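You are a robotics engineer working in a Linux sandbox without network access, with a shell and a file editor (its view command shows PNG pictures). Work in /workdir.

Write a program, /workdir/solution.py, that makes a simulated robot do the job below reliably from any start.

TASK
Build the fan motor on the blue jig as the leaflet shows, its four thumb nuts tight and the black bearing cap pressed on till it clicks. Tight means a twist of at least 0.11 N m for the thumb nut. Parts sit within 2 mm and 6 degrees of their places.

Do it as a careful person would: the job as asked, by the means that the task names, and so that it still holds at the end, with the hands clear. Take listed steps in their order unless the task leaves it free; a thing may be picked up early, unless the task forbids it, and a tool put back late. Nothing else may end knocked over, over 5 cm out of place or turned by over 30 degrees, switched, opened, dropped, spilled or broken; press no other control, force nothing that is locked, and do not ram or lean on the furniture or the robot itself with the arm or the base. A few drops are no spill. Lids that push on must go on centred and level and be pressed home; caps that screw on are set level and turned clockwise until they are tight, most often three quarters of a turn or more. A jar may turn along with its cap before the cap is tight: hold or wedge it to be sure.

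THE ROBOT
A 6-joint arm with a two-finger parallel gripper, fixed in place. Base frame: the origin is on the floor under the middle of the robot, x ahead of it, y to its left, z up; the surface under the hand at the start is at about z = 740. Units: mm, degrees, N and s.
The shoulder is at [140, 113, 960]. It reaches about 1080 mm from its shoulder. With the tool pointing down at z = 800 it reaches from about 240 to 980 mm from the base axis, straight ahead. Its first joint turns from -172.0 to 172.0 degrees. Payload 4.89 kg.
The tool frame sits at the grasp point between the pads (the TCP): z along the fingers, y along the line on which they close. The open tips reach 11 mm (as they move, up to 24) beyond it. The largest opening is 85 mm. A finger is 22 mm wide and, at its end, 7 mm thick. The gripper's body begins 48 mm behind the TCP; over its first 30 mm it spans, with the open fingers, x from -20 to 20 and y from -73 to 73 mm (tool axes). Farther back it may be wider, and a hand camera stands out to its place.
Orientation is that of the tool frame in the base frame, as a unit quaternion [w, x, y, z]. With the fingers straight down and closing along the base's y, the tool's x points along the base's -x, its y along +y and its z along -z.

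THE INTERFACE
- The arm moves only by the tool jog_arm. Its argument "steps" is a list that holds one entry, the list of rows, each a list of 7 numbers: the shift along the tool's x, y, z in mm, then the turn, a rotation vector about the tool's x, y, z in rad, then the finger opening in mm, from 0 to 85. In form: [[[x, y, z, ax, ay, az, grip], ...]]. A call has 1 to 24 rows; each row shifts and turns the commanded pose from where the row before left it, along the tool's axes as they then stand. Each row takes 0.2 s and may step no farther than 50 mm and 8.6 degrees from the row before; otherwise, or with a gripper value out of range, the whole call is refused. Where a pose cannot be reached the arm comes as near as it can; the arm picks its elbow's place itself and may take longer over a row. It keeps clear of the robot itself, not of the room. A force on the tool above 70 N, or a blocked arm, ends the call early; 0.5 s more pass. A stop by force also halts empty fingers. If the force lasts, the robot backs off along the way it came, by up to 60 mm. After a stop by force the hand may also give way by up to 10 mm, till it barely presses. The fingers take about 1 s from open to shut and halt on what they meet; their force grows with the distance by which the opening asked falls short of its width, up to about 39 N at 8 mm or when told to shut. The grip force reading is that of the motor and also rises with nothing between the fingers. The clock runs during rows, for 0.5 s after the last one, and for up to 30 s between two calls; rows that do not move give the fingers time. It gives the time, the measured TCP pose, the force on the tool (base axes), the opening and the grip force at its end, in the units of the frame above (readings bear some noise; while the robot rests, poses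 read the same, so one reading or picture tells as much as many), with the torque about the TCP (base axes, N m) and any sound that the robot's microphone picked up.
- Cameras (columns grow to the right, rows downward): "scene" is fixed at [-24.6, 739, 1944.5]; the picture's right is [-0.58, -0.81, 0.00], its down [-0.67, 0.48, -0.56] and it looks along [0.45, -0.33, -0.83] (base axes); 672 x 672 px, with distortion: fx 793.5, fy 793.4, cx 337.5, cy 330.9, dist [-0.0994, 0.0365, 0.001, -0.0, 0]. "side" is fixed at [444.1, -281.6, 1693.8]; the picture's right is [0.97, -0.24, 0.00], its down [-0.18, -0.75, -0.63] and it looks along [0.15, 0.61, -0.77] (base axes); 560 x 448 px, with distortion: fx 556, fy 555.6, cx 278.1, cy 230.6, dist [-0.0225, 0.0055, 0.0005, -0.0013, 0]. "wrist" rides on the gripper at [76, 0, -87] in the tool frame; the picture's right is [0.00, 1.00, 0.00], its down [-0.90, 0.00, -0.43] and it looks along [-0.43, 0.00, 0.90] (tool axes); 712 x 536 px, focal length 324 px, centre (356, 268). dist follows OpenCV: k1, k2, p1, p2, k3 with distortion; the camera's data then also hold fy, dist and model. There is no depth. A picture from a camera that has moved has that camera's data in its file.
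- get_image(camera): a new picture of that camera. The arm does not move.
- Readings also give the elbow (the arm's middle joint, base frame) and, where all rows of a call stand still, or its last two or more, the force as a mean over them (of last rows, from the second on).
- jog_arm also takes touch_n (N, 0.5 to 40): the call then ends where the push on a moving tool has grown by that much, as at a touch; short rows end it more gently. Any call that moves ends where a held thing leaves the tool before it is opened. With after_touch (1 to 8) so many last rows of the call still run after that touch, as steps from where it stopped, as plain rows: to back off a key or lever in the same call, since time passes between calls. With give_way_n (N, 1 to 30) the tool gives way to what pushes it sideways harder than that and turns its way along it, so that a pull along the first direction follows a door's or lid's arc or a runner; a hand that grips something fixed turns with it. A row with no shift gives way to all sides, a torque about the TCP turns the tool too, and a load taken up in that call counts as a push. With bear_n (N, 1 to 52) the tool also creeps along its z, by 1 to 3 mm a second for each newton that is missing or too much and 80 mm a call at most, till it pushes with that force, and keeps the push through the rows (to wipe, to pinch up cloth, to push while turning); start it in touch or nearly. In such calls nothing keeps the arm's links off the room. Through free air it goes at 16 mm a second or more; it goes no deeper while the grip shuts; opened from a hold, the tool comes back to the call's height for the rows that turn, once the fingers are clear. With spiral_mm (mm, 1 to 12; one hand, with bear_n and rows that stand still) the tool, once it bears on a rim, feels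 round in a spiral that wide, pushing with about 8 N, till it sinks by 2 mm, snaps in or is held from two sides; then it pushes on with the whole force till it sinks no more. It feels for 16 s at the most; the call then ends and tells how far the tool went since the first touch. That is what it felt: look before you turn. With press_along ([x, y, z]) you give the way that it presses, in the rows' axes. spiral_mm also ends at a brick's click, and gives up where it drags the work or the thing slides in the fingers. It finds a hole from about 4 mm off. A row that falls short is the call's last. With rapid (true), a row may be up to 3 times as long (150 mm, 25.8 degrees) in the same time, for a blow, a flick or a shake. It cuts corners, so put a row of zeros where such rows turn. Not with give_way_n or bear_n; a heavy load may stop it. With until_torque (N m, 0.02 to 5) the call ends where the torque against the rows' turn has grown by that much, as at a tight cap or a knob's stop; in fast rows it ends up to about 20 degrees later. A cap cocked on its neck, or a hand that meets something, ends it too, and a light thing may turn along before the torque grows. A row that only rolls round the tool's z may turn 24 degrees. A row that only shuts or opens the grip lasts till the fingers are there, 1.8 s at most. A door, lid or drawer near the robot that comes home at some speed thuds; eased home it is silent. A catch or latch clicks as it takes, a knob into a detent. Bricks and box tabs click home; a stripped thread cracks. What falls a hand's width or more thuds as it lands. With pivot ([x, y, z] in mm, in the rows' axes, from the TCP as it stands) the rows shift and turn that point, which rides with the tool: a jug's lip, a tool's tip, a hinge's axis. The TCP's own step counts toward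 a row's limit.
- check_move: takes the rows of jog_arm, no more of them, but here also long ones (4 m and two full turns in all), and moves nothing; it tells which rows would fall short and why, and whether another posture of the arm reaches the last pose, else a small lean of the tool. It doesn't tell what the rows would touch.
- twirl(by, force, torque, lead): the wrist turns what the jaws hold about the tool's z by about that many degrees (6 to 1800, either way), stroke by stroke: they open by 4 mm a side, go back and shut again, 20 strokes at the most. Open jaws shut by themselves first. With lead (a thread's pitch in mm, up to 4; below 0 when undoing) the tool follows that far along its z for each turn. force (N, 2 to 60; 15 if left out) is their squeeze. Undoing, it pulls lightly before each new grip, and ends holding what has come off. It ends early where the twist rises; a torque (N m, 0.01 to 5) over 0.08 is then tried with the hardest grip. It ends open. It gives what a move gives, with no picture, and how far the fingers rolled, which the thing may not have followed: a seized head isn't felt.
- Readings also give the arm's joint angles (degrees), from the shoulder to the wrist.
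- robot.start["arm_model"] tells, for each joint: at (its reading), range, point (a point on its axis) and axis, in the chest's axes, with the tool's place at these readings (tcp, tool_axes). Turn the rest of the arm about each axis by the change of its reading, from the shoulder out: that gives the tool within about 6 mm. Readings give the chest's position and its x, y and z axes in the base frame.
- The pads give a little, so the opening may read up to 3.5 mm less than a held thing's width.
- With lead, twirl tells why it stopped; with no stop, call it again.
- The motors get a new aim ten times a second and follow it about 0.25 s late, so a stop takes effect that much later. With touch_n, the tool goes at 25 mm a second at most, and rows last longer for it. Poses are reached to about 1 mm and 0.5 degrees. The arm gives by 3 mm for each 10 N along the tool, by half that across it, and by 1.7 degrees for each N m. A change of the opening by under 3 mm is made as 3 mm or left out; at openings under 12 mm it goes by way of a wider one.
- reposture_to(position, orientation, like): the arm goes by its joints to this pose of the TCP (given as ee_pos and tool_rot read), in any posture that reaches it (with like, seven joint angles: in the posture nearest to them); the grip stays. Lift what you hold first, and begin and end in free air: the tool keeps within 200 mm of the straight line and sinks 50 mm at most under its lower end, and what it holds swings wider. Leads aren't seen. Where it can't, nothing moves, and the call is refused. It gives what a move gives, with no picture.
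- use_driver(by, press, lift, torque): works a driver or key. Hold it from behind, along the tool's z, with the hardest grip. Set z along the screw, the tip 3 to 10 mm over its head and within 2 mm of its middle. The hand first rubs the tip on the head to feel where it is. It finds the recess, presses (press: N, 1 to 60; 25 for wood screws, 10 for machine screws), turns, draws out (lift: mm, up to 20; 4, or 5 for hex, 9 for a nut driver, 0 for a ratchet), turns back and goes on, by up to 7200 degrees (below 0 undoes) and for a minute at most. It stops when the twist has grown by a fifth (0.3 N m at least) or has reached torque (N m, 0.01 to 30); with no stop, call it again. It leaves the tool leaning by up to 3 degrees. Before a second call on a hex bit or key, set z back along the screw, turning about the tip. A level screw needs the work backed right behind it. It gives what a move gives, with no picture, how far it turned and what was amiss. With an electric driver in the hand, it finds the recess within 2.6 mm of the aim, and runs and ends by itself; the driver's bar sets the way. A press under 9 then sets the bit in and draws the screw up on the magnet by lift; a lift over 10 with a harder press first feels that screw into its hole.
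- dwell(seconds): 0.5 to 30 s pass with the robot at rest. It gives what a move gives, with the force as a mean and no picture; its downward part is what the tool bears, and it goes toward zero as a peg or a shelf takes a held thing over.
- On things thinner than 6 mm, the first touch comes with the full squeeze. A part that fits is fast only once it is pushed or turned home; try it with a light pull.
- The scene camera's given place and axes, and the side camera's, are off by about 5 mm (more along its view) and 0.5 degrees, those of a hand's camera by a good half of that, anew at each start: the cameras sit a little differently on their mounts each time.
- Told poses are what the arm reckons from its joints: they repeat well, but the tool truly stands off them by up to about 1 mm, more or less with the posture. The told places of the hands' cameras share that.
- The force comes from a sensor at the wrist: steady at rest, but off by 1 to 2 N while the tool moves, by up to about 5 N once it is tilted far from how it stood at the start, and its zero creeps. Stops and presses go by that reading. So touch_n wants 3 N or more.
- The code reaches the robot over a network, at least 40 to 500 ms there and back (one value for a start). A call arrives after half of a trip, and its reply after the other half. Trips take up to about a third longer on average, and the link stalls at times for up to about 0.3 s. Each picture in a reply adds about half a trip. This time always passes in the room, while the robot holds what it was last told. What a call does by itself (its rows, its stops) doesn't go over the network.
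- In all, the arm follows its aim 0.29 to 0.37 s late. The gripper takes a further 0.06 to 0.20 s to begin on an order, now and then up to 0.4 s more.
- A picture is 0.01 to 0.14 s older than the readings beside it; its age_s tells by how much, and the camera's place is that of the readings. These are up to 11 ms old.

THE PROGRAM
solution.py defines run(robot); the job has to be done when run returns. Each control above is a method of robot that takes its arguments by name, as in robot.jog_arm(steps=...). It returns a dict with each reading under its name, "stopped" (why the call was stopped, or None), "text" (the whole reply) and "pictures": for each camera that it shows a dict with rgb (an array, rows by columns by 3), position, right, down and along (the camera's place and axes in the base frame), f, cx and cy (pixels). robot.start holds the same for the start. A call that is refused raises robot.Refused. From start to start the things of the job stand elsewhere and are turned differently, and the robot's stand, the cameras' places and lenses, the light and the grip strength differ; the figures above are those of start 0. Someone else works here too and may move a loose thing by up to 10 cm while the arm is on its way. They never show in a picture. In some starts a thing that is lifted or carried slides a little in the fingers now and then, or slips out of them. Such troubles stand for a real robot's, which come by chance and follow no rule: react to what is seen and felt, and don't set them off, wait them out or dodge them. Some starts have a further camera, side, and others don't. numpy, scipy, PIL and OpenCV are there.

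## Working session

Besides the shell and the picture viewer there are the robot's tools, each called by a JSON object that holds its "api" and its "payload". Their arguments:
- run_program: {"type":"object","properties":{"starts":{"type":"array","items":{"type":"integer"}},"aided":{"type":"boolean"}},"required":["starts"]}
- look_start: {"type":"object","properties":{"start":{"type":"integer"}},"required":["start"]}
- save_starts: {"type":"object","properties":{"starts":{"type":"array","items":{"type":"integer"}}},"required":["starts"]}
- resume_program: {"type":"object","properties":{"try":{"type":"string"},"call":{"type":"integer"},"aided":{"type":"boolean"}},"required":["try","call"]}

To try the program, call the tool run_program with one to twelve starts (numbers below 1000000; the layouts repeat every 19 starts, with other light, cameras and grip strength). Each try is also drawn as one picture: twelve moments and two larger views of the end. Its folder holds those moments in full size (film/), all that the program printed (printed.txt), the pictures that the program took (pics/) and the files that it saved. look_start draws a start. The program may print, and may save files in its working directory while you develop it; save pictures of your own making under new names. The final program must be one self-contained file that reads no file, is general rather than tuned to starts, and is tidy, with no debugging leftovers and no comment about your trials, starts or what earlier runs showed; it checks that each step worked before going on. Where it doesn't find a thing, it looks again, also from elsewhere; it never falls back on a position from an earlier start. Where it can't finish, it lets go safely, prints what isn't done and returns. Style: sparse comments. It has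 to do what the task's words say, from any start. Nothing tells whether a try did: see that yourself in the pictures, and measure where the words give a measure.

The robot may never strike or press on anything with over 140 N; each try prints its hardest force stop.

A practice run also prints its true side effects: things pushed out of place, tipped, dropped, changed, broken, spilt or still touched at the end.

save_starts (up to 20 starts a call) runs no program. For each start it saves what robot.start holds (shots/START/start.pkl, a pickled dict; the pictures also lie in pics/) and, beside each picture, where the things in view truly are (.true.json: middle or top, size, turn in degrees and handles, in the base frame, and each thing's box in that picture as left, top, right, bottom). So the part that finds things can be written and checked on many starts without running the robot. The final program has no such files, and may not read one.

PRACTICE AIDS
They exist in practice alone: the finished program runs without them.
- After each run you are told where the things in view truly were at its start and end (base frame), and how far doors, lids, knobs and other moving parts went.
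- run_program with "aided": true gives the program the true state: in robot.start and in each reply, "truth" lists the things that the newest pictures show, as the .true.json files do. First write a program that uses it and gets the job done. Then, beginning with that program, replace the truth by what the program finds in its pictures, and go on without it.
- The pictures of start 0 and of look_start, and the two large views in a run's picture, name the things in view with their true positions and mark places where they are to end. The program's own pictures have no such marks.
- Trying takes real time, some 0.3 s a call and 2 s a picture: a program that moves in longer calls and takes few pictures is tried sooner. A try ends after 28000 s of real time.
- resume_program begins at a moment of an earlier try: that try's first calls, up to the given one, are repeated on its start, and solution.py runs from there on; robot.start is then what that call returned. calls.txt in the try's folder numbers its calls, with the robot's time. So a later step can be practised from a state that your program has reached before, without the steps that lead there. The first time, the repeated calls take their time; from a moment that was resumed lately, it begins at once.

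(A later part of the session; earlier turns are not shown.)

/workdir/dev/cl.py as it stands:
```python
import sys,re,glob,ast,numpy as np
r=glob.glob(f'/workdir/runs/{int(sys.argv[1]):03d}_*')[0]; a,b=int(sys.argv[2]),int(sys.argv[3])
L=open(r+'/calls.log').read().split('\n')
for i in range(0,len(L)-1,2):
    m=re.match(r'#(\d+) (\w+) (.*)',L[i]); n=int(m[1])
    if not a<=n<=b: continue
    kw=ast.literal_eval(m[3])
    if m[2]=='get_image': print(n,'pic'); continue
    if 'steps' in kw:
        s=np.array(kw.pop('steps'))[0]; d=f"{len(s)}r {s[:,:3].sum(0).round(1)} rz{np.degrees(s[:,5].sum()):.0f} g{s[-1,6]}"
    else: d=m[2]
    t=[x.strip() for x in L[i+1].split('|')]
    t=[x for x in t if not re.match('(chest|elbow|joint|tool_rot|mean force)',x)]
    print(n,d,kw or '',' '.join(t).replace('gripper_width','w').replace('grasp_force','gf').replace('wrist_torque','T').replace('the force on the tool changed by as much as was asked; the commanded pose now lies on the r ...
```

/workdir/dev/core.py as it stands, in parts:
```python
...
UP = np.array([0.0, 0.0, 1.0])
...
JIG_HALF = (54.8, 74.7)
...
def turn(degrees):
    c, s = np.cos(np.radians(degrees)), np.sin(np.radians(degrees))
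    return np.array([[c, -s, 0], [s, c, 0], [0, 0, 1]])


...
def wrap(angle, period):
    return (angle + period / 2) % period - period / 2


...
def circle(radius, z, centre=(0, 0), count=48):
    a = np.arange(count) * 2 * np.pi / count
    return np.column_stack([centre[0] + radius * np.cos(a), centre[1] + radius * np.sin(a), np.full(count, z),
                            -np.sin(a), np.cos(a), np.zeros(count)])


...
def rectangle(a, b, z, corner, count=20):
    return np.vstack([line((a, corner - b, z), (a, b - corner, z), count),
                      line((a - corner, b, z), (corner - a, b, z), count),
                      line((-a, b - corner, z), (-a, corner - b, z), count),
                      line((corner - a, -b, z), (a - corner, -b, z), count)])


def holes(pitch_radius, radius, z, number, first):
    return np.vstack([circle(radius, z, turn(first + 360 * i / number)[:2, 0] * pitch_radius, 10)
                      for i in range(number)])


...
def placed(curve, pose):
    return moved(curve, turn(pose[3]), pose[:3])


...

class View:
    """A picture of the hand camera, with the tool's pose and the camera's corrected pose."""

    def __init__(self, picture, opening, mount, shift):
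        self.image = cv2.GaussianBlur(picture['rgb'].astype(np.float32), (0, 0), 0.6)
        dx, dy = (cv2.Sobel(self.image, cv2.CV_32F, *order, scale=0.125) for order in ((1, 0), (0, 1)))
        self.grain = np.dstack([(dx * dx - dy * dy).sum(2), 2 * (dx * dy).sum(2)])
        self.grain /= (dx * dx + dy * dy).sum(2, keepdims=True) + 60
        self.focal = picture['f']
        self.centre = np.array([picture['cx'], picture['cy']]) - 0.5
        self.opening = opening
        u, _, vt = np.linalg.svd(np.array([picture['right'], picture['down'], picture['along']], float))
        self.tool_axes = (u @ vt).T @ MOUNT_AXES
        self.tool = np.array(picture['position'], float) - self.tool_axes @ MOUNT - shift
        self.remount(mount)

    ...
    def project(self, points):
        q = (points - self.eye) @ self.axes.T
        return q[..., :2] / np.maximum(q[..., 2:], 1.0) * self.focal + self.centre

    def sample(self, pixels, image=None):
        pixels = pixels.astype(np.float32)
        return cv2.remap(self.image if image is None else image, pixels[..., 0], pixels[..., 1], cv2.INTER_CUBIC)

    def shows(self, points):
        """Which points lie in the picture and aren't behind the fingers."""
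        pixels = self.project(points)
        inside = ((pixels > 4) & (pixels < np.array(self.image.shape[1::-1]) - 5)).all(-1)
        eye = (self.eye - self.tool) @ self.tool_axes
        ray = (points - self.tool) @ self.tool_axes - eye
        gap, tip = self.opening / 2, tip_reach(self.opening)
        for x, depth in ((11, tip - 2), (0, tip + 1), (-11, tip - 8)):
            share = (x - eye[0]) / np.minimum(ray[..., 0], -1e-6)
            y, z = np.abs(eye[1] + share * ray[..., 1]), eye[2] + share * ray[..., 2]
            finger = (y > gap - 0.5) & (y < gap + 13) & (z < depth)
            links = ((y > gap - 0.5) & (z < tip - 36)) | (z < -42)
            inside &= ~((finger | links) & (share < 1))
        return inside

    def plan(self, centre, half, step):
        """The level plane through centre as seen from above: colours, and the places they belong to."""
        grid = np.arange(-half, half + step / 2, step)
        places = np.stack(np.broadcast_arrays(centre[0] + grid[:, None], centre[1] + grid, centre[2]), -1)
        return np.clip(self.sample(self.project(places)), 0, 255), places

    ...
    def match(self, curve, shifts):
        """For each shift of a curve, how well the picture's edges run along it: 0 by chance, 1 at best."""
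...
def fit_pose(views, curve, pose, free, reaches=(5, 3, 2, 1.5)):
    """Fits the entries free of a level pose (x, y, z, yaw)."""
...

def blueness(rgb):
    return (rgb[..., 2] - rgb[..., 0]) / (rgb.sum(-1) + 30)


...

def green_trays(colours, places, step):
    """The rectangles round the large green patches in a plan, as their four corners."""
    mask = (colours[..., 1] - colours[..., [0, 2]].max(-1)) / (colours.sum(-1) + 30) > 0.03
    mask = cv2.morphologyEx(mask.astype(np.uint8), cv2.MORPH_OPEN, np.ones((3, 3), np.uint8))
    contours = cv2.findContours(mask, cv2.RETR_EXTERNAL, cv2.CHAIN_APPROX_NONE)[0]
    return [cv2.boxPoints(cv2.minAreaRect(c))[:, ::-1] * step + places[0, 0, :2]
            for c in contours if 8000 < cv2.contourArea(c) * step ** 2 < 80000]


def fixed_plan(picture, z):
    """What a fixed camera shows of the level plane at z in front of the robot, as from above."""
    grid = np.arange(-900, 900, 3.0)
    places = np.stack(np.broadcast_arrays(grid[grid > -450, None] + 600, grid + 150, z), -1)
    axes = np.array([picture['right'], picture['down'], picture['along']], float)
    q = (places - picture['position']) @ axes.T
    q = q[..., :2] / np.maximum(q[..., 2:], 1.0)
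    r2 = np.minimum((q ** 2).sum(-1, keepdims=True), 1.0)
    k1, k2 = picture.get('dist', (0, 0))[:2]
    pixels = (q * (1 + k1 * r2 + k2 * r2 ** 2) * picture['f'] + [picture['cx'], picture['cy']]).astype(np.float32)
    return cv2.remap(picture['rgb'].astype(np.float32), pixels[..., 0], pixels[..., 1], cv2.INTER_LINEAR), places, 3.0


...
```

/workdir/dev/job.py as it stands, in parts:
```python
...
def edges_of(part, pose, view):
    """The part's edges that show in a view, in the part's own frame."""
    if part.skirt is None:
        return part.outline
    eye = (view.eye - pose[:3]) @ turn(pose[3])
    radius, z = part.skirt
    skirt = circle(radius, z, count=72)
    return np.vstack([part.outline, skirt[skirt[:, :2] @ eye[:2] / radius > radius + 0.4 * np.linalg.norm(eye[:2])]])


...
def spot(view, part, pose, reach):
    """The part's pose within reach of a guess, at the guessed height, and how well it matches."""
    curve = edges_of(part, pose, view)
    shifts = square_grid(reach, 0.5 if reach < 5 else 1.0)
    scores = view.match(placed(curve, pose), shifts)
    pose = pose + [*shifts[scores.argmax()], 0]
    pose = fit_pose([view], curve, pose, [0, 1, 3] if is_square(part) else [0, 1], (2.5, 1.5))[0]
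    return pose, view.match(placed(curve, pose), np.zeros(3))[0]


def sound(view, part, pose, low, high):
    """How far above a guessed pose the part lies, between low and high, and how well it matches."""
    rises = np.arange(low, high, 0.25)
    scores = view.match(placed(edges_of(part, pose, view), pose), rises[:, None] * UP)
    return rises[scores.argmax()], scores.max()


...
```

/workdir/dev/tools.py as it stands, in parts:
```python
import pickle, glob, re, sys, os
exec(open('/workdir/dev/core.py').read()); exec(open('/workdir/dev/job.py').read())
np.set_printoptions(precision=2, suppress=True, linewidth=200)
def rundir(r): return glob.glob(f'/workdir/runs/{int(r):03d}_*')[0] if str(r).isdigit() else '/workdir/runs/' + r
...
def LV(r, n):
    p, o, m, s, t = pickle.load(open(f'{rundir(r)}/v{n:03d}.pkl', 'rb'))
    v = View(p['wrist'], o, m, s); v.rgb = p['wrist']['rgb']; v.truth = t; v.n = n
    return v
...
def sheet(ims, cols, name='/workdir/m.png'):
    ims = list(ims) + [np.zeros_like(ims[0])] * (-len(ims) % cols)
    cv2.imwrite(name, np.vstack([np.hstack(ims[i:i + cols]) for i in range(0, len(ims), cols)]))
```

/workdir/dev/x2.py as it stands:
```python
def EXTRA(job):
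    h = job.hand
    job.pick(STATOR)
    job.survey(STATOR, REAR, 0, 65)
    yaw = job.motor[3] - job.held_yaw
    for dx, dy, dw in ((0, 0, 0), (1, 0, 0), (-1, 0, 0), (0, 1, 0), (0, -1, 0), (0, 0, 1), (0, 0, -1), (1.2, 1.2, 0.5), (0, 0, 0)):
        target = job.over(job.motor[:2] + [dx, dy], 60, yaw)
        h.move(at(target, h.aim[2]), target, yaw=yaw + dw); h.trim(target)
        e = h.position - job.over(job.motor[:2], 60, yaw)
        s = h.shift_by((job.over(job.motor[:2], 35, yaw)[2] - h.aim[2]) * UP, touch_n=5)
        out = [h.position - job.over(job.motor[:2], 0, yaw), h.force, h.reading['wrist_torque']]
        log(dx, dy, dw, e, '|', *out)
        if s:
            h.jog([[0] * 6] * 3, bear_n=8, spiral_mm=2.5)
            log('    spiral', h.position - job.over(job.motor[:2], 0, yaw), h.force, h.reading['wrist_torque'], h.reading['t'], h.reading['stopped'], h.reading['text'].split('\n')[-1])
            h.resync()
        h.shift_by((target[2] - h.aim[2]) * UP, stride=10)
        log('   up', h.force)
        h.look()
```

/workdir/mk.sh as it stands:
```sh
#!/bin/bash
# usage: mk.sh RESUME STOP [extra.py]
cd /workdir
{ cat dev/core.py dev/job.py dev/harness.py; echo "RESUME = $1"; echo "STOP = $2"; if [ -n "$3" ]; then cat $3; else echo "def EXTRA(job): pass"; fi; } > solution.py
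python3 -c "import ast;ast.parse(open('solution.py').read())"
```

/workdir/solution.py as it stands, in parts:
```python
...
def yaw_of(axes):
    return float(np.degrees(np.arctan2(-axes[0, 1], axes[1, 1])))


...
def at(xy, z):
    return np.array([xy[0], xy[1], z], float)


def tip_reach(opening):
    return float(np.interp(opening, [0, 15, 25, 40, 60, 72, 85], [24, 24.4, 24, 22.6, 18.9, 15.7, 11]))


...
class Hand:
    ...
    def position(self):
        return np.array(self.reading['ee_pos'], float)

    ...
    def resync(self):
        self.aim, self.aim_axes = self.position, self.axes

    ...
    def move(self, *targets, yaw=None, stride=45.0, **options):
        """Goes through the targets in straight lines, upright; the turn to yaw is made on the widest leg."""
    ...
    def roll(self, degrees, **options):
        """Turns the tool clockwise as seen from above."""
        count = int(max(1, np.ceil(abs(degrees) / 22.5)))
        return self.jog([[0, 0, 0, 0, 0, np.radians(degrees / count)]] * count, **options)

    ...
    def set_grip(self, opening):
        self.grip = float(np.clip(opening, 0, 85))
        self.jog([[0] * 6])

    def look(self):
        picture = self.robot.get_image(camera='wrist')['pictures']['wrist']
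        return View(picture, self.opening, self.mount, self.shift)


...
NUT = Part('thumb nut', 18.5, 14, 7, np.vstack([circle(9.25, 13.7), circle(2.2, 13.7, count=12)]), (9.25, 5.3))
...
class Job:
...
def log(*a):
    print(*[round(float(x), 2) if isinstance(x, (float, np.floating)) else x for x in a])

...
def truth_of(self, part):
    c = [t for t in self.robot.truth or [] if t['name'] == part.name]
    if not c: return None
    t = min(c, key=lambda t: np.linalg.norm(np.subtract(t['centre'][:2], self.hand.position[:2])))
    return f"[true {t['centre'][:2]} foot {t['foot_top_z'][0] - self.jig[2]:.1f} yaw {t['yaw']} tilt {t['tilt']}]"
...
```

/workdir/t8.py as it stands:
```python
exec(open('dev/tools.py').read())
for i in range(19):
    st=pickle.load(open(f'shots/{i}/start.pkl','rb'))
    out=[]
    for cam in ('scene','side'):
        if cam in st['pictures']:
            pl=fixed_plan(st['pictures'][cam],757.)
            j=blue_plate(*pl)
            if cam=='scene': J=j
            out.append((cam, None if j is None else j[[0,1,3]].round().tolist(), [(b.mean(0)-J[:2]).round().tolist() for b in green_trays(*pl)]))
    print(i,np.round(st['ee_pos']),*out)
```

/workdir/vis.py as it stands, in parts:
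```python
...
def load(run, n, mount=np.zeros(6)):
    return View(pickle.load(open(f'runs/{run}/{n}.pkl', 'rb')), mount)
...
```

```bash
cd /workdir; ls -l --time-style=full-iso runs/0{17,18,19,20,21,22,23,24}*/{state0,info}.pkl | awk '{print $7,$9}' | cut -c1-8,19-
```

```text
21:32:47 runs/017_start2/info.pkl
21:32:15 runs/017_start2/state0.pkl
21:33:22 runs/017_start3/info.pkl
21:32:50 runs/017_start3/state0.pkl
21:32:51 runs/017_start4/info.pkl
21:32:15 runs/017_start4/state0.pkl
21:32:15 runs/017_start5/state0.pkl
21:33:23 runs/017_start6/info.pkl
21:32:50 runs/017_start6/state0.pkl
21:32:45 runs/017_start7/info.pkl
21:32:15 runs/017_start7/state0.pkl
21:33:22 runs/017_start8/info.pkl
21:32:48 runs/017_start8/state0.pkl
21:33:23 runs/017_start9/info.pkl
21:32:49 runs/017_start9/state0.pklls: cannot access 'runs/018*/state0.pkl': No such file or directory
ls: cannot access 'runs/018*/info.pkl': No such file or directory
ls: cannot access 'runs/019*/state0.pkl': No such file or directory
ls: cannot access 'runs/019*/info.pkl': No such file or directory
ls: cannot access 'runs/020*/state0.pkl': No such file or directory
ls: cannot access 'runs/020*/info.pkl': No such file or directory
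ls: cannot access 'runs/021*/state0.pkl': No such file or directory
ls: cannot access 'runs/021*/info.pkl': No such file or directory
ls: cannot access 'runs/022*/state0.pkl': No such file or directory
ls: cannot access 'runs/022*/info.pkl': No such file or directory
ls: cannot access 'runs/023*/state0.pkl': No such file or directory
ls: cannot access 'runs/023*/info.pkl': No such file or directory
ls: cannot access 'runs/024*/state0.pkl': No such file or directory
ls: cannot access 'runs/024*/info.pkl': No such file or directory
```

```bash
cd /workdir && sed -i "s/def rundir(r): .*/def rundir(r): return glob.glob(f'\/workdir\/runs\/{int(r):03d}_*')[0] if str(r).isdigit() else '\/workdir\/runs\/' + r.replace('s', '_start')/" dev/tools.py && cat > t7.py <<'E'
exec(open('dev/tools.py').read())
ims=[]
for r,n in (('017s5',3),('017s5',6),('017s2',17),('017s2',19),('017s4',17),('017s4',19),('017s6',17),('017s6',19),('017s9',19)):
    v=LV(r,n); im=cv2.resize(v.rgb[:,:,::-1],None,fx=0.72,fy=0.72,interpolation=cv2.INTER_AREA); cv2.putText(im,f'{r} {n}',(4,16),0,0.5,(0,255,255),1); ims.append(im)
sheet(ims,3)
E
python3 t7.py
```

```text
(no output)
```

View /workdir/m.png

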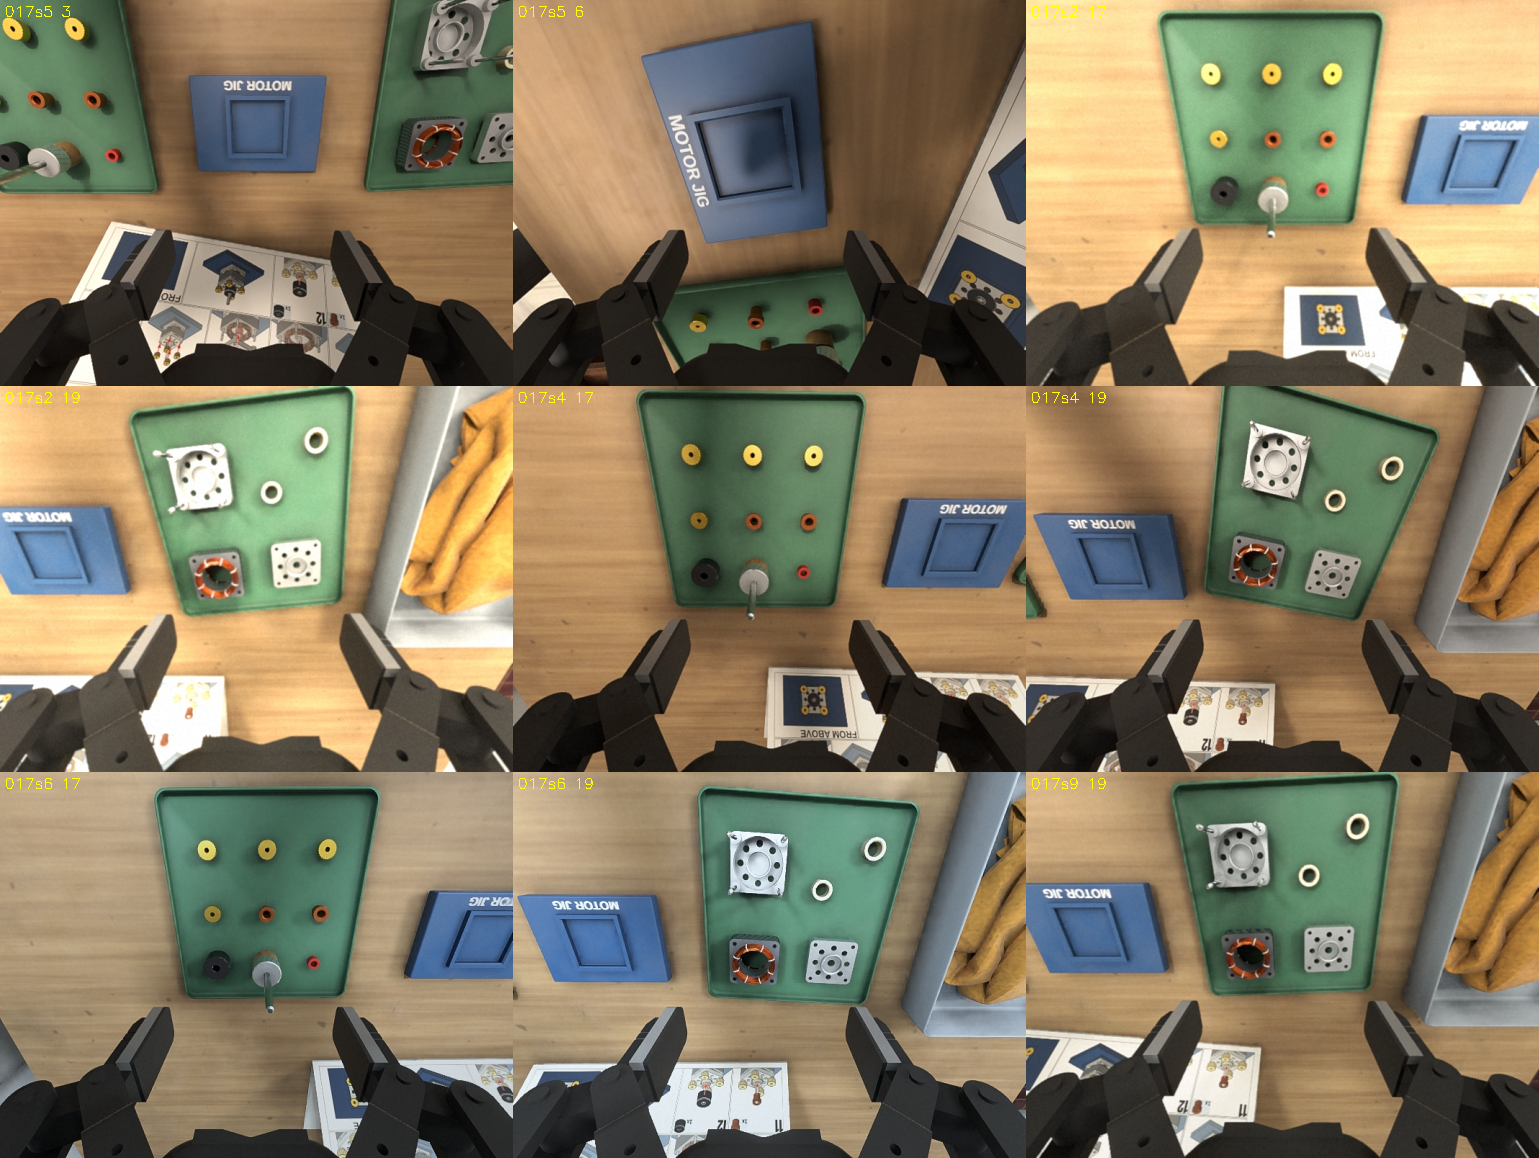

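```bash
cd /workdir && cat > dev/x3.py <<'E'
def EXTRA(job):
    h = job.hand
    xy = np.array([742.7, 241.4]); square = h.yaw - 44
    h.roll(88)
    h.set_grip(25)
    h.move(at(xy, job.jig[2] + 65 + tip_reach(NUT.width)))
    r = np.radians(22)
    for k in range(14):
        rows = ([[0, 0, 0, 0, 0, -r, 25]] * 4 + [[0, 0, 0, 0, 0, r, 0]] * 4) * 3
        h.reading = job.robot.jog_arm(steps=[rows], until_torque=0.1)
        log(k, h.reading['t'], 'yaw %.1f' % (yaw_of(h.axes) - square), h.position[:2] - xy, h.position[2] - job.jig[2] - 24.3, h.force, h.reading['wrist_torque'], h.opening, (h.reading['stopped'] or '')[:60])
        h.look(); log('     ', job.truth_of(NUT))
        if h.reading['stopped']: break
Job.tighten = lambda self, xy, square: (_ for _ in ()).throw(StopIteration)
E
./mk.sh "('016_start1',8)" 8 dev/x3.py; sed -i 's/^Job.tighten.*//' solution.py
python3 - <<'E'
s=open('/workdir/solution.py').read()
s=s.replace("    h = job.hand\n    xy = np.array([742.7","    h = job.hand; h.reading = job.robot.start; h.resync(); h.grip = 0\n    xy = np.array([742.7")
open('/workdir/solution.py','w').write(s)
E
python3 dev/cl.py 16 170 170 | cut -c1-150
```

```text
170 1r [ 0.   0.  15.8] rz0 g0.0 {'touch_n': 5} t: 252.6 ee_pos: [741.7,242.0,851.1] force: [0.5,0.8,0.3] T: [0.05,0.07,0.02] w: 18.8 gf: 45.0 stopped
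```

{"api": "resume_program", "payload": {"try": "016_start1", "call": 170, "aided": true}}

```text
start 1: the program ran to its end; ended at 322 s after 25 calls; force stops 0; side effects: mo nut3 is still touched; picture: runs/018_start1/film.png
truly, at the start (base frame, mm): motor jig middle [720.0, 265.0, 752.0], turned -90.0 degrees; rear end shield middle [630.0, 461.0, 776.0], turned -93.0 degrees; wound stator middle [738.0, 456.0, 762.0], turned -93.0 degrees; rotor middle [756.0, 20.0, 798.0], turned -90.0 degrees; spacer sleeve middle [756.0, 82.0, 749.0], turned -90.0 degrees; front end shield middle [743.0, 552.0, 754.0], turned -93.0 degrees; felt oil ring middle [614.0, 582.0, 750.0], turned -93.0 degrees; bronze bush middle [690.0, 82.0, 753.0], turned -90.0 degrees; felt oil ring middle [656.0, 532.0, 750.0], turned -93.0 degrees; bronze bush middle [690.0, 20.0, 753.0], turned -90.0 degrees; bearing cap middle [756.0, -42.0, 754.0], turned -90.0 degrees; thumb nut middle [624.0, 82.0, 751.0], turned -90.0 degrees; thumb nut middle [624.0, 20.0, 751.0], turned -90.0 degrees; thumb nut middle [624.0, -42.0, 751.0], turned -90.0 degrees; thumb nut middle [690.0, -42.0, 751.0], turned -90.0 degrees
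truly, at the end (base frame, mm): motor jig middle [720.0, 265.0, 752.0], turned -90.0 degrees; rear end shield middle [720.0, 265.0, 790.0], turned -90.0 degrees; wound stator middle [719.0, 264.0, 790.0], turned -90.0 degrees; rotor middle [719.0, 265.0, 815.0], turned -90.0 degrees; front end shield middle [719.0, 264.0, 810.0], turned -90.0 degrees; felt oil ring middle [614.0, 582.0, 750.0], turned -93.0 degrees; bronze bush middle [690.0, 82.0, 753.0], turned -90.0 degrees; bearing cap middle [756.0, -42.0, 754.0], turned -90.0 degrees; thumb nut middle [624.0, 82.0, 751.0], turned -90.0 degrees; thumb nut middle [624.0, 20.0, 751.0], turned -90.0 degrees; thumb nut middle [624.0, -42.0, 751.0], turned -90.0 degrees; thumb nut middle [743.0, 242.0, 822.0], turned -111.0 degrees; rotor tray middle [690.0, 20.0, 751.0], turned -90.0 degrees; motor leaflet middle [1020.0, 281.0, 873.0], turned -86.0 degrees; motor casting tray middle [687.0, 506.0, 746.0], turned -93.0 degrees
--- step 8 call 156 t 233.3
0 262.6 yaw -44.3 [ 0.2 -0.8] 65.38 [-2.5  2.4 -0.4] [-0.21, 0.16, 0.02] 18.0 
      [true [743.0, 241.0] foot 60.1 yaw -19.0 tilt 0]
1 268.6 yaw -44.2 [ 0.  -0.2] 65.28 [-1.6  2.8 -0.4] [-0.05, 0.24, 0.02] 18.8 
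      [true [743.0, 242.0] foot 60.1 yaw 135.0 tilt 0]
2 274.7 yaw -43.9 [ 0.1 -0.1] 65.38 [-2.5  2.2 -1.3] [-0.14, 0.05, 0.01] 18.0 
      [true [743.0, 241.0] foot 60.1 yaw -53.0 tilt 0]
3 280.7 yaw -44.3 [ 0.  -0.6] 64.98 [-2.2  1.8 -0.5] [-0.08, 0.28, 0.02] 18.8 
      [true [743.0, 241.0] foot 59.1 yaw 110.0 tilt 0]
4 286.8 yaw -43.9 [0.  0.1] 65.28 [-1.8  2.1 -1. ] [0.01, 0.22, 0.01] 18.0 
      [true [743.0, 241.0] foot 59.1 yaw -89.0 tilt 0]
5 292.7 yaw -43.9 [ 0.1 -0.6] 64.98 [-1.8  1.4 -1.1] [0.02, 0.18, 0.01] 18.5 
      [true [743.0, 242.0] foot 59.1 yaw 60.0 tilt 0]
6 298.6 yaw -44.1 [ 0.1 -0.4] 65.08 [-2.5  2.2 -0.3] [-0.07, 0.18, 0.01] 18.8 
      [true [743.0, 241.0] foot 58.1 yaw -140.0 tilt 0]
7 304.6 yaw -44.2 [ 0.2 -0.3] 65.18 [-2.5  3.  -1.4] [-0.19, 0.1, 0.01] 18.0 
      [true [743.0, 241.0] foot 58.1 yaw 18.0 tilt 0]
8 310.6 yaw -44.1 [ 0.1 -0.1] 65.38 [-2.4  2.4 -0.7] [0.03, 0.2, 0.02] 18.8 
      [true [743.0, 241.0] foot 57.1 yaw 172.0 tilt 0]
9 316.8 yaw -44.3 [ 0.2 -0.6] 65.38 [-2.1  2.7 -0.1] [0.0, 0.19, 0.01] 18.8 
      [true [743.0, 241.0] foot 57.1 yaw -36.0 tilt 0]
10 321.3 yaw 5.1 [ 0.4 -0.1] 65.38 [-0.5  1.6 -1.6] [0.0, -0.03, -0.09] 18.0 stopped in row 16: the torque grew by the amount asked; the 
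      [true [743.0, 242.0] foot 57.1 yaw -111.0 tilt 0]
```

```bash
cd /workdir && python3 - <<'E'
s=open('dev/core.py').read()
s=s.replace("""        dx, dy = (cv2.Sobel(self.image, cv2.CV_32F, *order, scale=0.125) for order in ((1, 0), (0, 1)))
        self.grain = np.dstack([(dx * dx - dy * dy).sum(2), 2 * (dx * dy).sum(2)])
        self.grain /= (dx * dx + dy * dy).sum(2, keepdims=True) + 60
""","""        self.grain = grain_of(self.image)
""")
s=s.replace('''class View:
''','''def grain_of(image):
    """Each pixel's edge direction as a doubled angle, with a length near 1 on a clear edge."""
    dx, dy = (cv2.Sobel(image, cv2.CV_32F, *order, scale=0.125) for order in ((1, 0), (0, 1)))
    grain = np.dstack([(dx * dx - dy * dy).sum(2), 2 * (dx * dy).sum(2)])
    return grain / ((dx * dx + dy * dy).sum(2, keepdims=True) + 60)


class View:
''')
a=s.index("def blueness"); b=s.index("def green_trays")
s=s[:a]+'''def patches(mask, places, step):
    """For each patch of a plan's mask: its area, and the corners of the rectangle round it."""
    mask = cv2.morphologyEx(mask.astype(np.uint8), cv2.MORPH_OPEN, np.ones((3, 3), np.uint8))
    return [(cv2.contourArea(c) * step ** 2, cv2.boxPoints(cv2.minAreaRect(c))[:, ::-1] * step + places[0, 0, :2])
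            for c in cv2.findContours(mask, cv2.RETR_EXTERNAL, cv2.CHAIN_APPROX_NONE)[0]]


def blue_plate(colours, places, step):
    """The pose of the blue patch in a plan that is most like the jig's top, or None."""
    blueness = (colours[..., 2] - colours[..., :2].max(-1)) / (colours.sum(-1) + 30)
    best, least = None, 45.0
    for limit in (0.08, 0.05, 0.02, 0.0):
        for area, box in patches(blueness > limit, places, step):
            short, long = sorted((box[1] - box[0], box[2] - box[1]), key=np.linalg.norm)
            error = abs(np.linalg.norm(short) - 2 * JIG_HALF[0]) + abs(np.linalg.norm(long) - 2 * JIG_HALF[1])
            if error < least and area > 10000:
                least = error
                best = np.array([*box.mean(0), places[0, 0, 2], wrap(np.degrees(np.arctan2(short[1], short[0])), 180)])
    return best


'''+s[b:]
a=s.index("def green_trays"); b=s.index("def fixed_plan")
s=s[:a]+'''def green_trays(colours, places, step):
    greenness = (colours[..., 1] - colours[..., [0, 2]].max(-1)) / (colours.sum(-1) + 30)
    return [box for area, box in patches(greenness > 0.025, places, step) if 8000 < area < 80000]


'''+s[b:]
open('dev/core.py','w').write(s)
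E
cat > dev/parts.py <<'E'


# ---------------------------------------------------------------- the parts

# hold: how far above the foot the finger tips go; outline: the edges seen from above; skirt: radius and height of
# the wall's lower edge; face: radius and height of a ring that has the part's colour
Part = namedtuple('Part', 'name width height hold colour face skirt outline')
REAR = Part('rear end shield', 58, 65, 7.5, 'grey', (27.5, 15), None, np.vstack([
    rectangle(29.1, 29.1, 15, 12, 14), circle(26, 15), holes(20, 3.1, 2, 8, 0)]))
STATOR = Part('wound stator', 58, 36, 11, 'brown', (22.5, 35), None, np.vstack([
    rectangle(29.1, 29.1, 28.5, 7, 18), holes(32.53, 2.2, 28.5, 4, 45)]))
FRONT = Part('front end shield', 58, 21, 6.5, 'grey', (26, 15), None, np.vstack([
    rectangle(29.1, 29.1, 15, 7, 14), holes(32.53, 2.1, 15, 4, 45), holes(20, 3.1, 15, 8, 0)]))
ROTOR = Part('rotor', 7.5, 108, 55, 'grey', (13, 38), None, circle(17.3, 37.6))
FELT = Part('felt oil ring', 22, 12, 6, 'cream', (9.2, 12), (11, 0.3), np.vstack([
    circle(11, 11.7), circle(7.3, 11.3, count=24)]))
BUSH = Part('bronze bush', 18, 18, 12, 'brown', (7, 18), (7, 0.5), circle(9, 17.6))
SLEEVE = Part('spacer sleeve', 15, 10, 2.5, 'red', (6, 10), (7.5, 0.3), np.vstack([
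    circle(7.5, 9.7), circle(4, 9.5, count=16)]))
NUT = Part('thumb nut', 18.5, 14, 7, 'yellow', (6, 14), (9.25, 5.3), np.vstack([
    circle(9.25, 13.7), circle(2.2, 13.7, count=12)]))
CAP = Part('bearing cap', 32, 21, 7, 'black', (10, 21), (16.1, 0.3), np.vstack([
    circle(16.1, 20.3), circle(4.4, 20.5, count=24)]))
PARTS = (REAR, STATOR, FRONT, ROTOR, CAP, FELT, NUT, BUSH, SLEEVE)

# ranges of hue (degrees), saturation and brightness
COLOURS = {'grey': ((-180, 180), (0, 0.3), (70, 256)), 'cream': ((15, 180), (0, 0.45), (70, 256)),
           'black': ((-180, 180), (0, 0.45), (0, 100)), 'red': ((-25, 11), (0.4, 1), (40, 256)),
           'brown': ((11, 36), (0.45, 1), (40, 256)), 'yellow': ((36, 75), (0.35, 1), (50, 256))}


def is_square(part):
    return part.width == 58


def span(part):
    return 41 if is_square(part) else np.abs(part.outline[:, :2]).max()


def tint(view, part, pose):
    points = placed(circle(*part.face), pose)[:, :3]
    points = points[view.shows(points)]
    if not len(points):
        return 0, 0, 0
    rgb = np.clip(np.median(view.sample(view.project(points[None])), 1, keepdims=True), 0, 255)
    hue, saturation, brightness = cv2.cvtColor(rgb, cv2.COLOR_RGB2HSV)[0, 0]
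    return wrap(hue, 360), saturation, brightness


def has_colour(view, part, pose):
    return all(low <= value <= high for value, (low, high) in zip(tint(view, part, pose), COLOURS[part.colour]))


def edges_of(part, pose, view):
    """The part's edges that show in a view, in the part's own frame."""
    if part.skirt is None:
        return part.outline
    eye = (view.eye - pose[:3]) @ turn(pose[3])
    radius, z = part.skirt
    skirt = circle(radius, z, count=72)
    return np.vstack([part.outline, skirt[skirt[:, :2] @ eye[:2] / radius > radius + 0.4 * np.linalg.norm(eye[:2])]])


def square_grid(half, step):
    steps = np.arange(-half, half + step / 2, step)
    return np.array([(x, y, 0) for x in steps for y in steps])


def spot(view, part, pose, reach):
    """The part's pose within reach of a guess, at the guessed height, and how well it matches."""
    curve = edges_of(part, pose, view)
    shifts = square_grid(reach, 0.5 if reach < 3.5 else 1.0)
    pose = pose + [*shifts[view.match(placed(curve, pose), shifts).argmax()], 0]
    pose = fit_pose([view], curve, pose, [0, 1, 3] if is_square(part) else [0, 1], (2.5, 1.5))[0]
    return pose, view.match(placed(curve, pose), np.zeros(3))[0]


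def sound(view, part, pose, low, high):
    """How far above a guessed pose the part lies, between low and high, and how well it matches."""
    rises = np.arange(low, high, 0.25)
    scores = view.match(placed(edges_of(part, pose, view), pose), rises[:, None] * UP)
    return rises[scores.argmax()], scores.max()


def likely_poses(view, part, centre, half):
    """Where in a plan of the view the part's top edges may lie."""
    top = part.outline[:, 2].max()
    colours, places = view.plan(centre + top * UP, half, 1.0)
    grain = grain_of(colours) * view.in_frame(places)[..., None]
    rim = part.outline[part.outline[:, 2] > top - 1]
    yaws = np.arange(-45, 45, 4.5) if is_square(part) else [0.0]
    scores = []
    for yaw in yaws:
        curve = placed(rim, [0, 0, 0, yaw])
        across = -(curve[:, 4] + 1j * curve[:, 3]) ** 2 / len(curve)
        kernel = np.zeros((81, 81, 2), np.float32)
        np.add.at(kernel, tuple(np.rint(curve[:, :2].T + 40).astype(int)), np.column_stack([across.real, across.imag]))
        scores.append(sum(cv2.filter2D(grain[..., i], -1, kernel[..., i]) for i in (0, 1)))
    best, turned = np.max(scores, 0), np.argmax(scores, 0)
    peaks = np.argwhere((best == cv2.dilate(best, np.ones((15, 15)))) & (best > 0.3))
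    peaks = sorted(map(tuple, peaks), key=lambda peak: -best[peak])[:10]
    return [np.array([*places[peak][:2], centre[2], yaws[turned[peak]]]) for peak in peaks]


def loose_parts(view, centre, half, kinds=PARTS):
    """The parts that stand upright at the centre's height, as (part, pose)."""
    matches = []
    for part in kinds:
        for pose in likely_poses(view, part, centre, half):
            if has_colour(view, part, pose):
                pose, score = spot(view, part, pose, 1.5)
                if score > 0.45:
                    matches.append((score + span(part) / 200, part, pose))
    found = []
    for _, part, pose in sorted(matches, key=lambda match: -match[0]):
        if all(np.linalg.norm(pose[:2] - other[:2]) > 0.7 * (span(part) + span(kind)) for kind, other in found):
            found.append((part, pose))
    return found
E
python3 - <<'E'
s=open('/workdir/dev/core.py').read()
s=s.replace('''    def shows(self, points):
        """Which points lie in the picture and aren't behind the fingers."""
        pixels = self.project(points)
        inside = ((pixels > 4) & (pixels < np.array(self.image.shape[1::-1]) - 5)).all(-1)
''','''    def in_frame(self, points):
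        pixels = self.project(points)
        return ((pixels > 4) & (pixels < np.array(self.image.shape[1::-1]) - 5)).all(-1)

    def shows(self, points):
        """Which points lie in the picture and aren't behind the fingers."""
        inside = self.in_frame(points)
''')
open('/workdir/dev/core.py','w').write(s)
s=open('/workdir/dev/tools.py').read()
s=s.replace("exec(open('/workdir/dev/job.py').read())","exec(open('/workdir/dev/parts.py').read())")
open('/workdir/dev/tools.py','w').write(s)
E
cat > t9.py <<'E'
exec(open('dev/tools.py').read())
import time, collections
stat=collections.defaultdict(list)
for s in (2,3,4,6,7,8,9):
    r=f'017s{s}'; jig,things=pickle.load(open(rundir(r)+'/info.pkl','rb'))
    for n in (17,19):
        v=LV(r,n); c=at(v.eye[:2]+[55,0],jig[2]-13.7); t=time.process_time()
        f=loose_parts(v,c,170); dt=time.process_time()-t
        out=[]; used=set()
        for p,pose in f:
            cand=[(np.linalg.norm(np.array(u['centre'][:2])-pose[:2]),i) for i,u in enumerate(things) if u['name']==p.name]
            d,i=min(cand); used.add(i); sc=spot(v,p,pose,1)[1]
            if d>3: out.append(('FALSE',p.name,pose.round(),round(sc,2)))
            else: stat[p.name].append([d,sc,*tint(v,p,pose)])
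        for i,u in enumerate(things):
            if i not in used and np.abs(np.array(u['centre'][:2])-c[:2]).max()<130 and 'tray' not in u['name']: out.append(('MISS',u['name']))
        print(r,n,len(f),'%.1fs'%dt,out,[ (np.linalg.norm(b[1]-b[0]).round(),np.linalg.norm(b[2]-b[1]).round()) for b in green_trays(*v.plan(c+8*UP,190,2.0),2.0)])
for k,a in stat.items():
    a=np.array(a); print(k,len(a),a.min(0),a.max(0))
for n in (3,6):
    v=LV('017s5',n); print(blue_plate(*v.plan([820,315,757],150,1.0),1.0))
E
python3 t9.py; python3 t8.py | cut -c1-100 | head -19
```

```text
017s2 17 9 0.8s [] [(np.float64(216.0), np.float64(244.0))]
017s2 19 5 0.9s [] [(np.float64(219.0), np.float64(239.0))]
017s3 17 9 0.8s [] [(np.float64(218.0), np.float64(248.0))]
017s3 19 5 0.8s [] [(np.float64(238.0), np.float64(219.0))]
017s4 17 9 0.7s [] [(np.float64(218.0), np.float64(246.0))]
017s4 19 5 0.8s [] [(np.float64(238.0), np.float64(218.0))]
017s6 17 9 0.8s [] [(np.float64(219.0), np.float64(251.0))]
017s6 19 5 0.9s [] [(np.float64(239.0), np.float64(220.0))]
017s7 17 9 0.8s [] [(np.float64(218.0), np.float64(238.0))]
017s7 19 5 0.8s [] [(np.float64(220.0), np.float64(239.0))]
017s8 17 9 0.8s [] [(np.float64(216.0), np.float64(250.0))]
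017s8 19 5 0.8s [] [(np.float64(239.0), np.float64(219.0))]
017s9 17 9 0.8s [] [(np.float64(244.0), np.float64(218.0))]
017s9 19 5 0.9s [] [(np.float64(219.0), np.float64(239.0))]
thumb nut 28 [  0.24   0.85  39.72   0.38 129.66] [  1.45   0.99  60.14   0.75 254.26]
rotor 7 [   0.4     0.86 -174.19    0.01  119.5 ] [  1.49   0.89  95.58   0.14 211.9 ]
bronze bush 14 [  0.2    0.82  20.46   0.65 108.11] [  1.34   0.95  22.71   0.74 233.9 ]
spacer sleeve 7 [  0.29   0.88   2.84   0.62 163.75] [  1.51   0.97   8.14   0.72 244.61]
bearing cap 7 [   0.33    0.56 -150.94    0.     27.79] [  1.77   0.73 115.78   0.15  65.48]
front end shield 7 [   0.3     0.99 -168.16    0.01  161.18] [  1.56   1.01 123.25   0.12 254.37]
wound stator 7 [ 0.22  0.83 16.99  0.78 93.62] [  1.74   0.96  19.57   0.86 203.41]
felt oil ring 14 [  0.15   0.88  47.61   0.01 246.47] [  1.52   0.99 178.54   0.21 255.  ]
rear end shield 7 [   0.07    0.83 -158.84    0.    184.2 ] [  1.97   0.96 162.39   0.09 254.35]
[822.5 313.  757.    0. ]
[820.  313.5 757.    0. ]
0 [ 603. -220. 1002.] ('scene', [664.0, 358.0, 0.0], [[-33.0, -243.0], [-43.0, 249.0]]) ('side', [66
1 [ 421. -237. 1020.] ('scene', [697.0, 276.0, 0.0], [[-31.0, -238.0], [-35.0, 239.0]]) ('side', [71
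2 [444.  32. 991.] ('scene', [666.0, 272.0, 0.0], [[-32.0, -240.0], [-37.0, 237.0]]) ('side', [660.0
3 [ 380.  313. 1069.] ('scene', [664.0, 219.0, 0.0], [[-30.0, -246.0], [-37.0, 249.0]]) ('side', [67
4 [ 448. -226. 1082.] ('scene', [822.0, 321.0, 0.0], [[-30.0, -236.0], [-48.0, 231.0]]) ('side', [81
5 [ 482. -137. 1033.] ('scene', [819.0, 312.0, 0.0], [[-33.0, -240.0], [-39.0, 252.0]]) ('side', [81
6 [464. -20. 982.] ('scene', [714.0, 195.0, 0.0], [[-29.0, -259.0], [-33.0, 225.0]]) ('side', [722.0
7 [ 517.  110. 1087.] ('scene', [826.0, 225.0, 0.0], [[-30.0, -249.0], [-36.0, 242.0]]) ('side', [81
8 [557.  62. 996.] ('scene', [814.0, 273.0, 0.0], [[-33.0, -237.0], [-37.0, 240.0]]) ('side', [816.0
9 [ 299.  325. 1052.] ('scene', [772.0, 157.0, 0.0], [[-30.0, -243.0], [-32.0, 235.0]]) ('side', [76
10 [ 522.  204. 1000.] ('scene', [230.0, 993.0, -90.0], [[412.0, -936.0], [410.0, -454.0]]) ('side',
11 [ 399.  167. 1089.] ('scene', [663.0, 207.0, 0.0], [[-30.0, -240.0], [-46.0, 258.0]]) ('side', [6
12 [456. -80. 989.] ('scene', [672.0, 261.0, 0.0], [[-33.0, -238.0], [-51.0, 266.0]]) ('side', [682.
13 [ 599. -134.  998.] ('scene', [822.0, 327.0, 0.0], [[-30.0, -237.0], [-40.0, 232.0]]) ('side', [8
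14 [ 458.  -91. 1061.] ('scene', [798.0, 333.0, 0.0], [[-33.0, -234.0], [-53.0, 241.0]]) ('side', [8
15 [ 507.  352. 1004.] ('scene', [813.0, 202.0, 0.0], [[-30.0, -246.0], [-55.0, 234.0]]) ('side', [8
16 [452.  -9. 981.] ('scene', [668.0, 270.0, 0.0], [[-30.0, -240.0], [-48.0, 264.0]]) ('side', [669.
17 [340. 427. 985.] ('scene', [606.0, 204.0, 0.0], [[-30.0, -241.0], [-43.0, 253.0]]) ('side', [616.
18 [ 266.  450. 1000.] ('scene', [764.0, 254.0, 0.0], [[-34.0, -250.0], [-42.0, 237.0]]) ('side', [7
```

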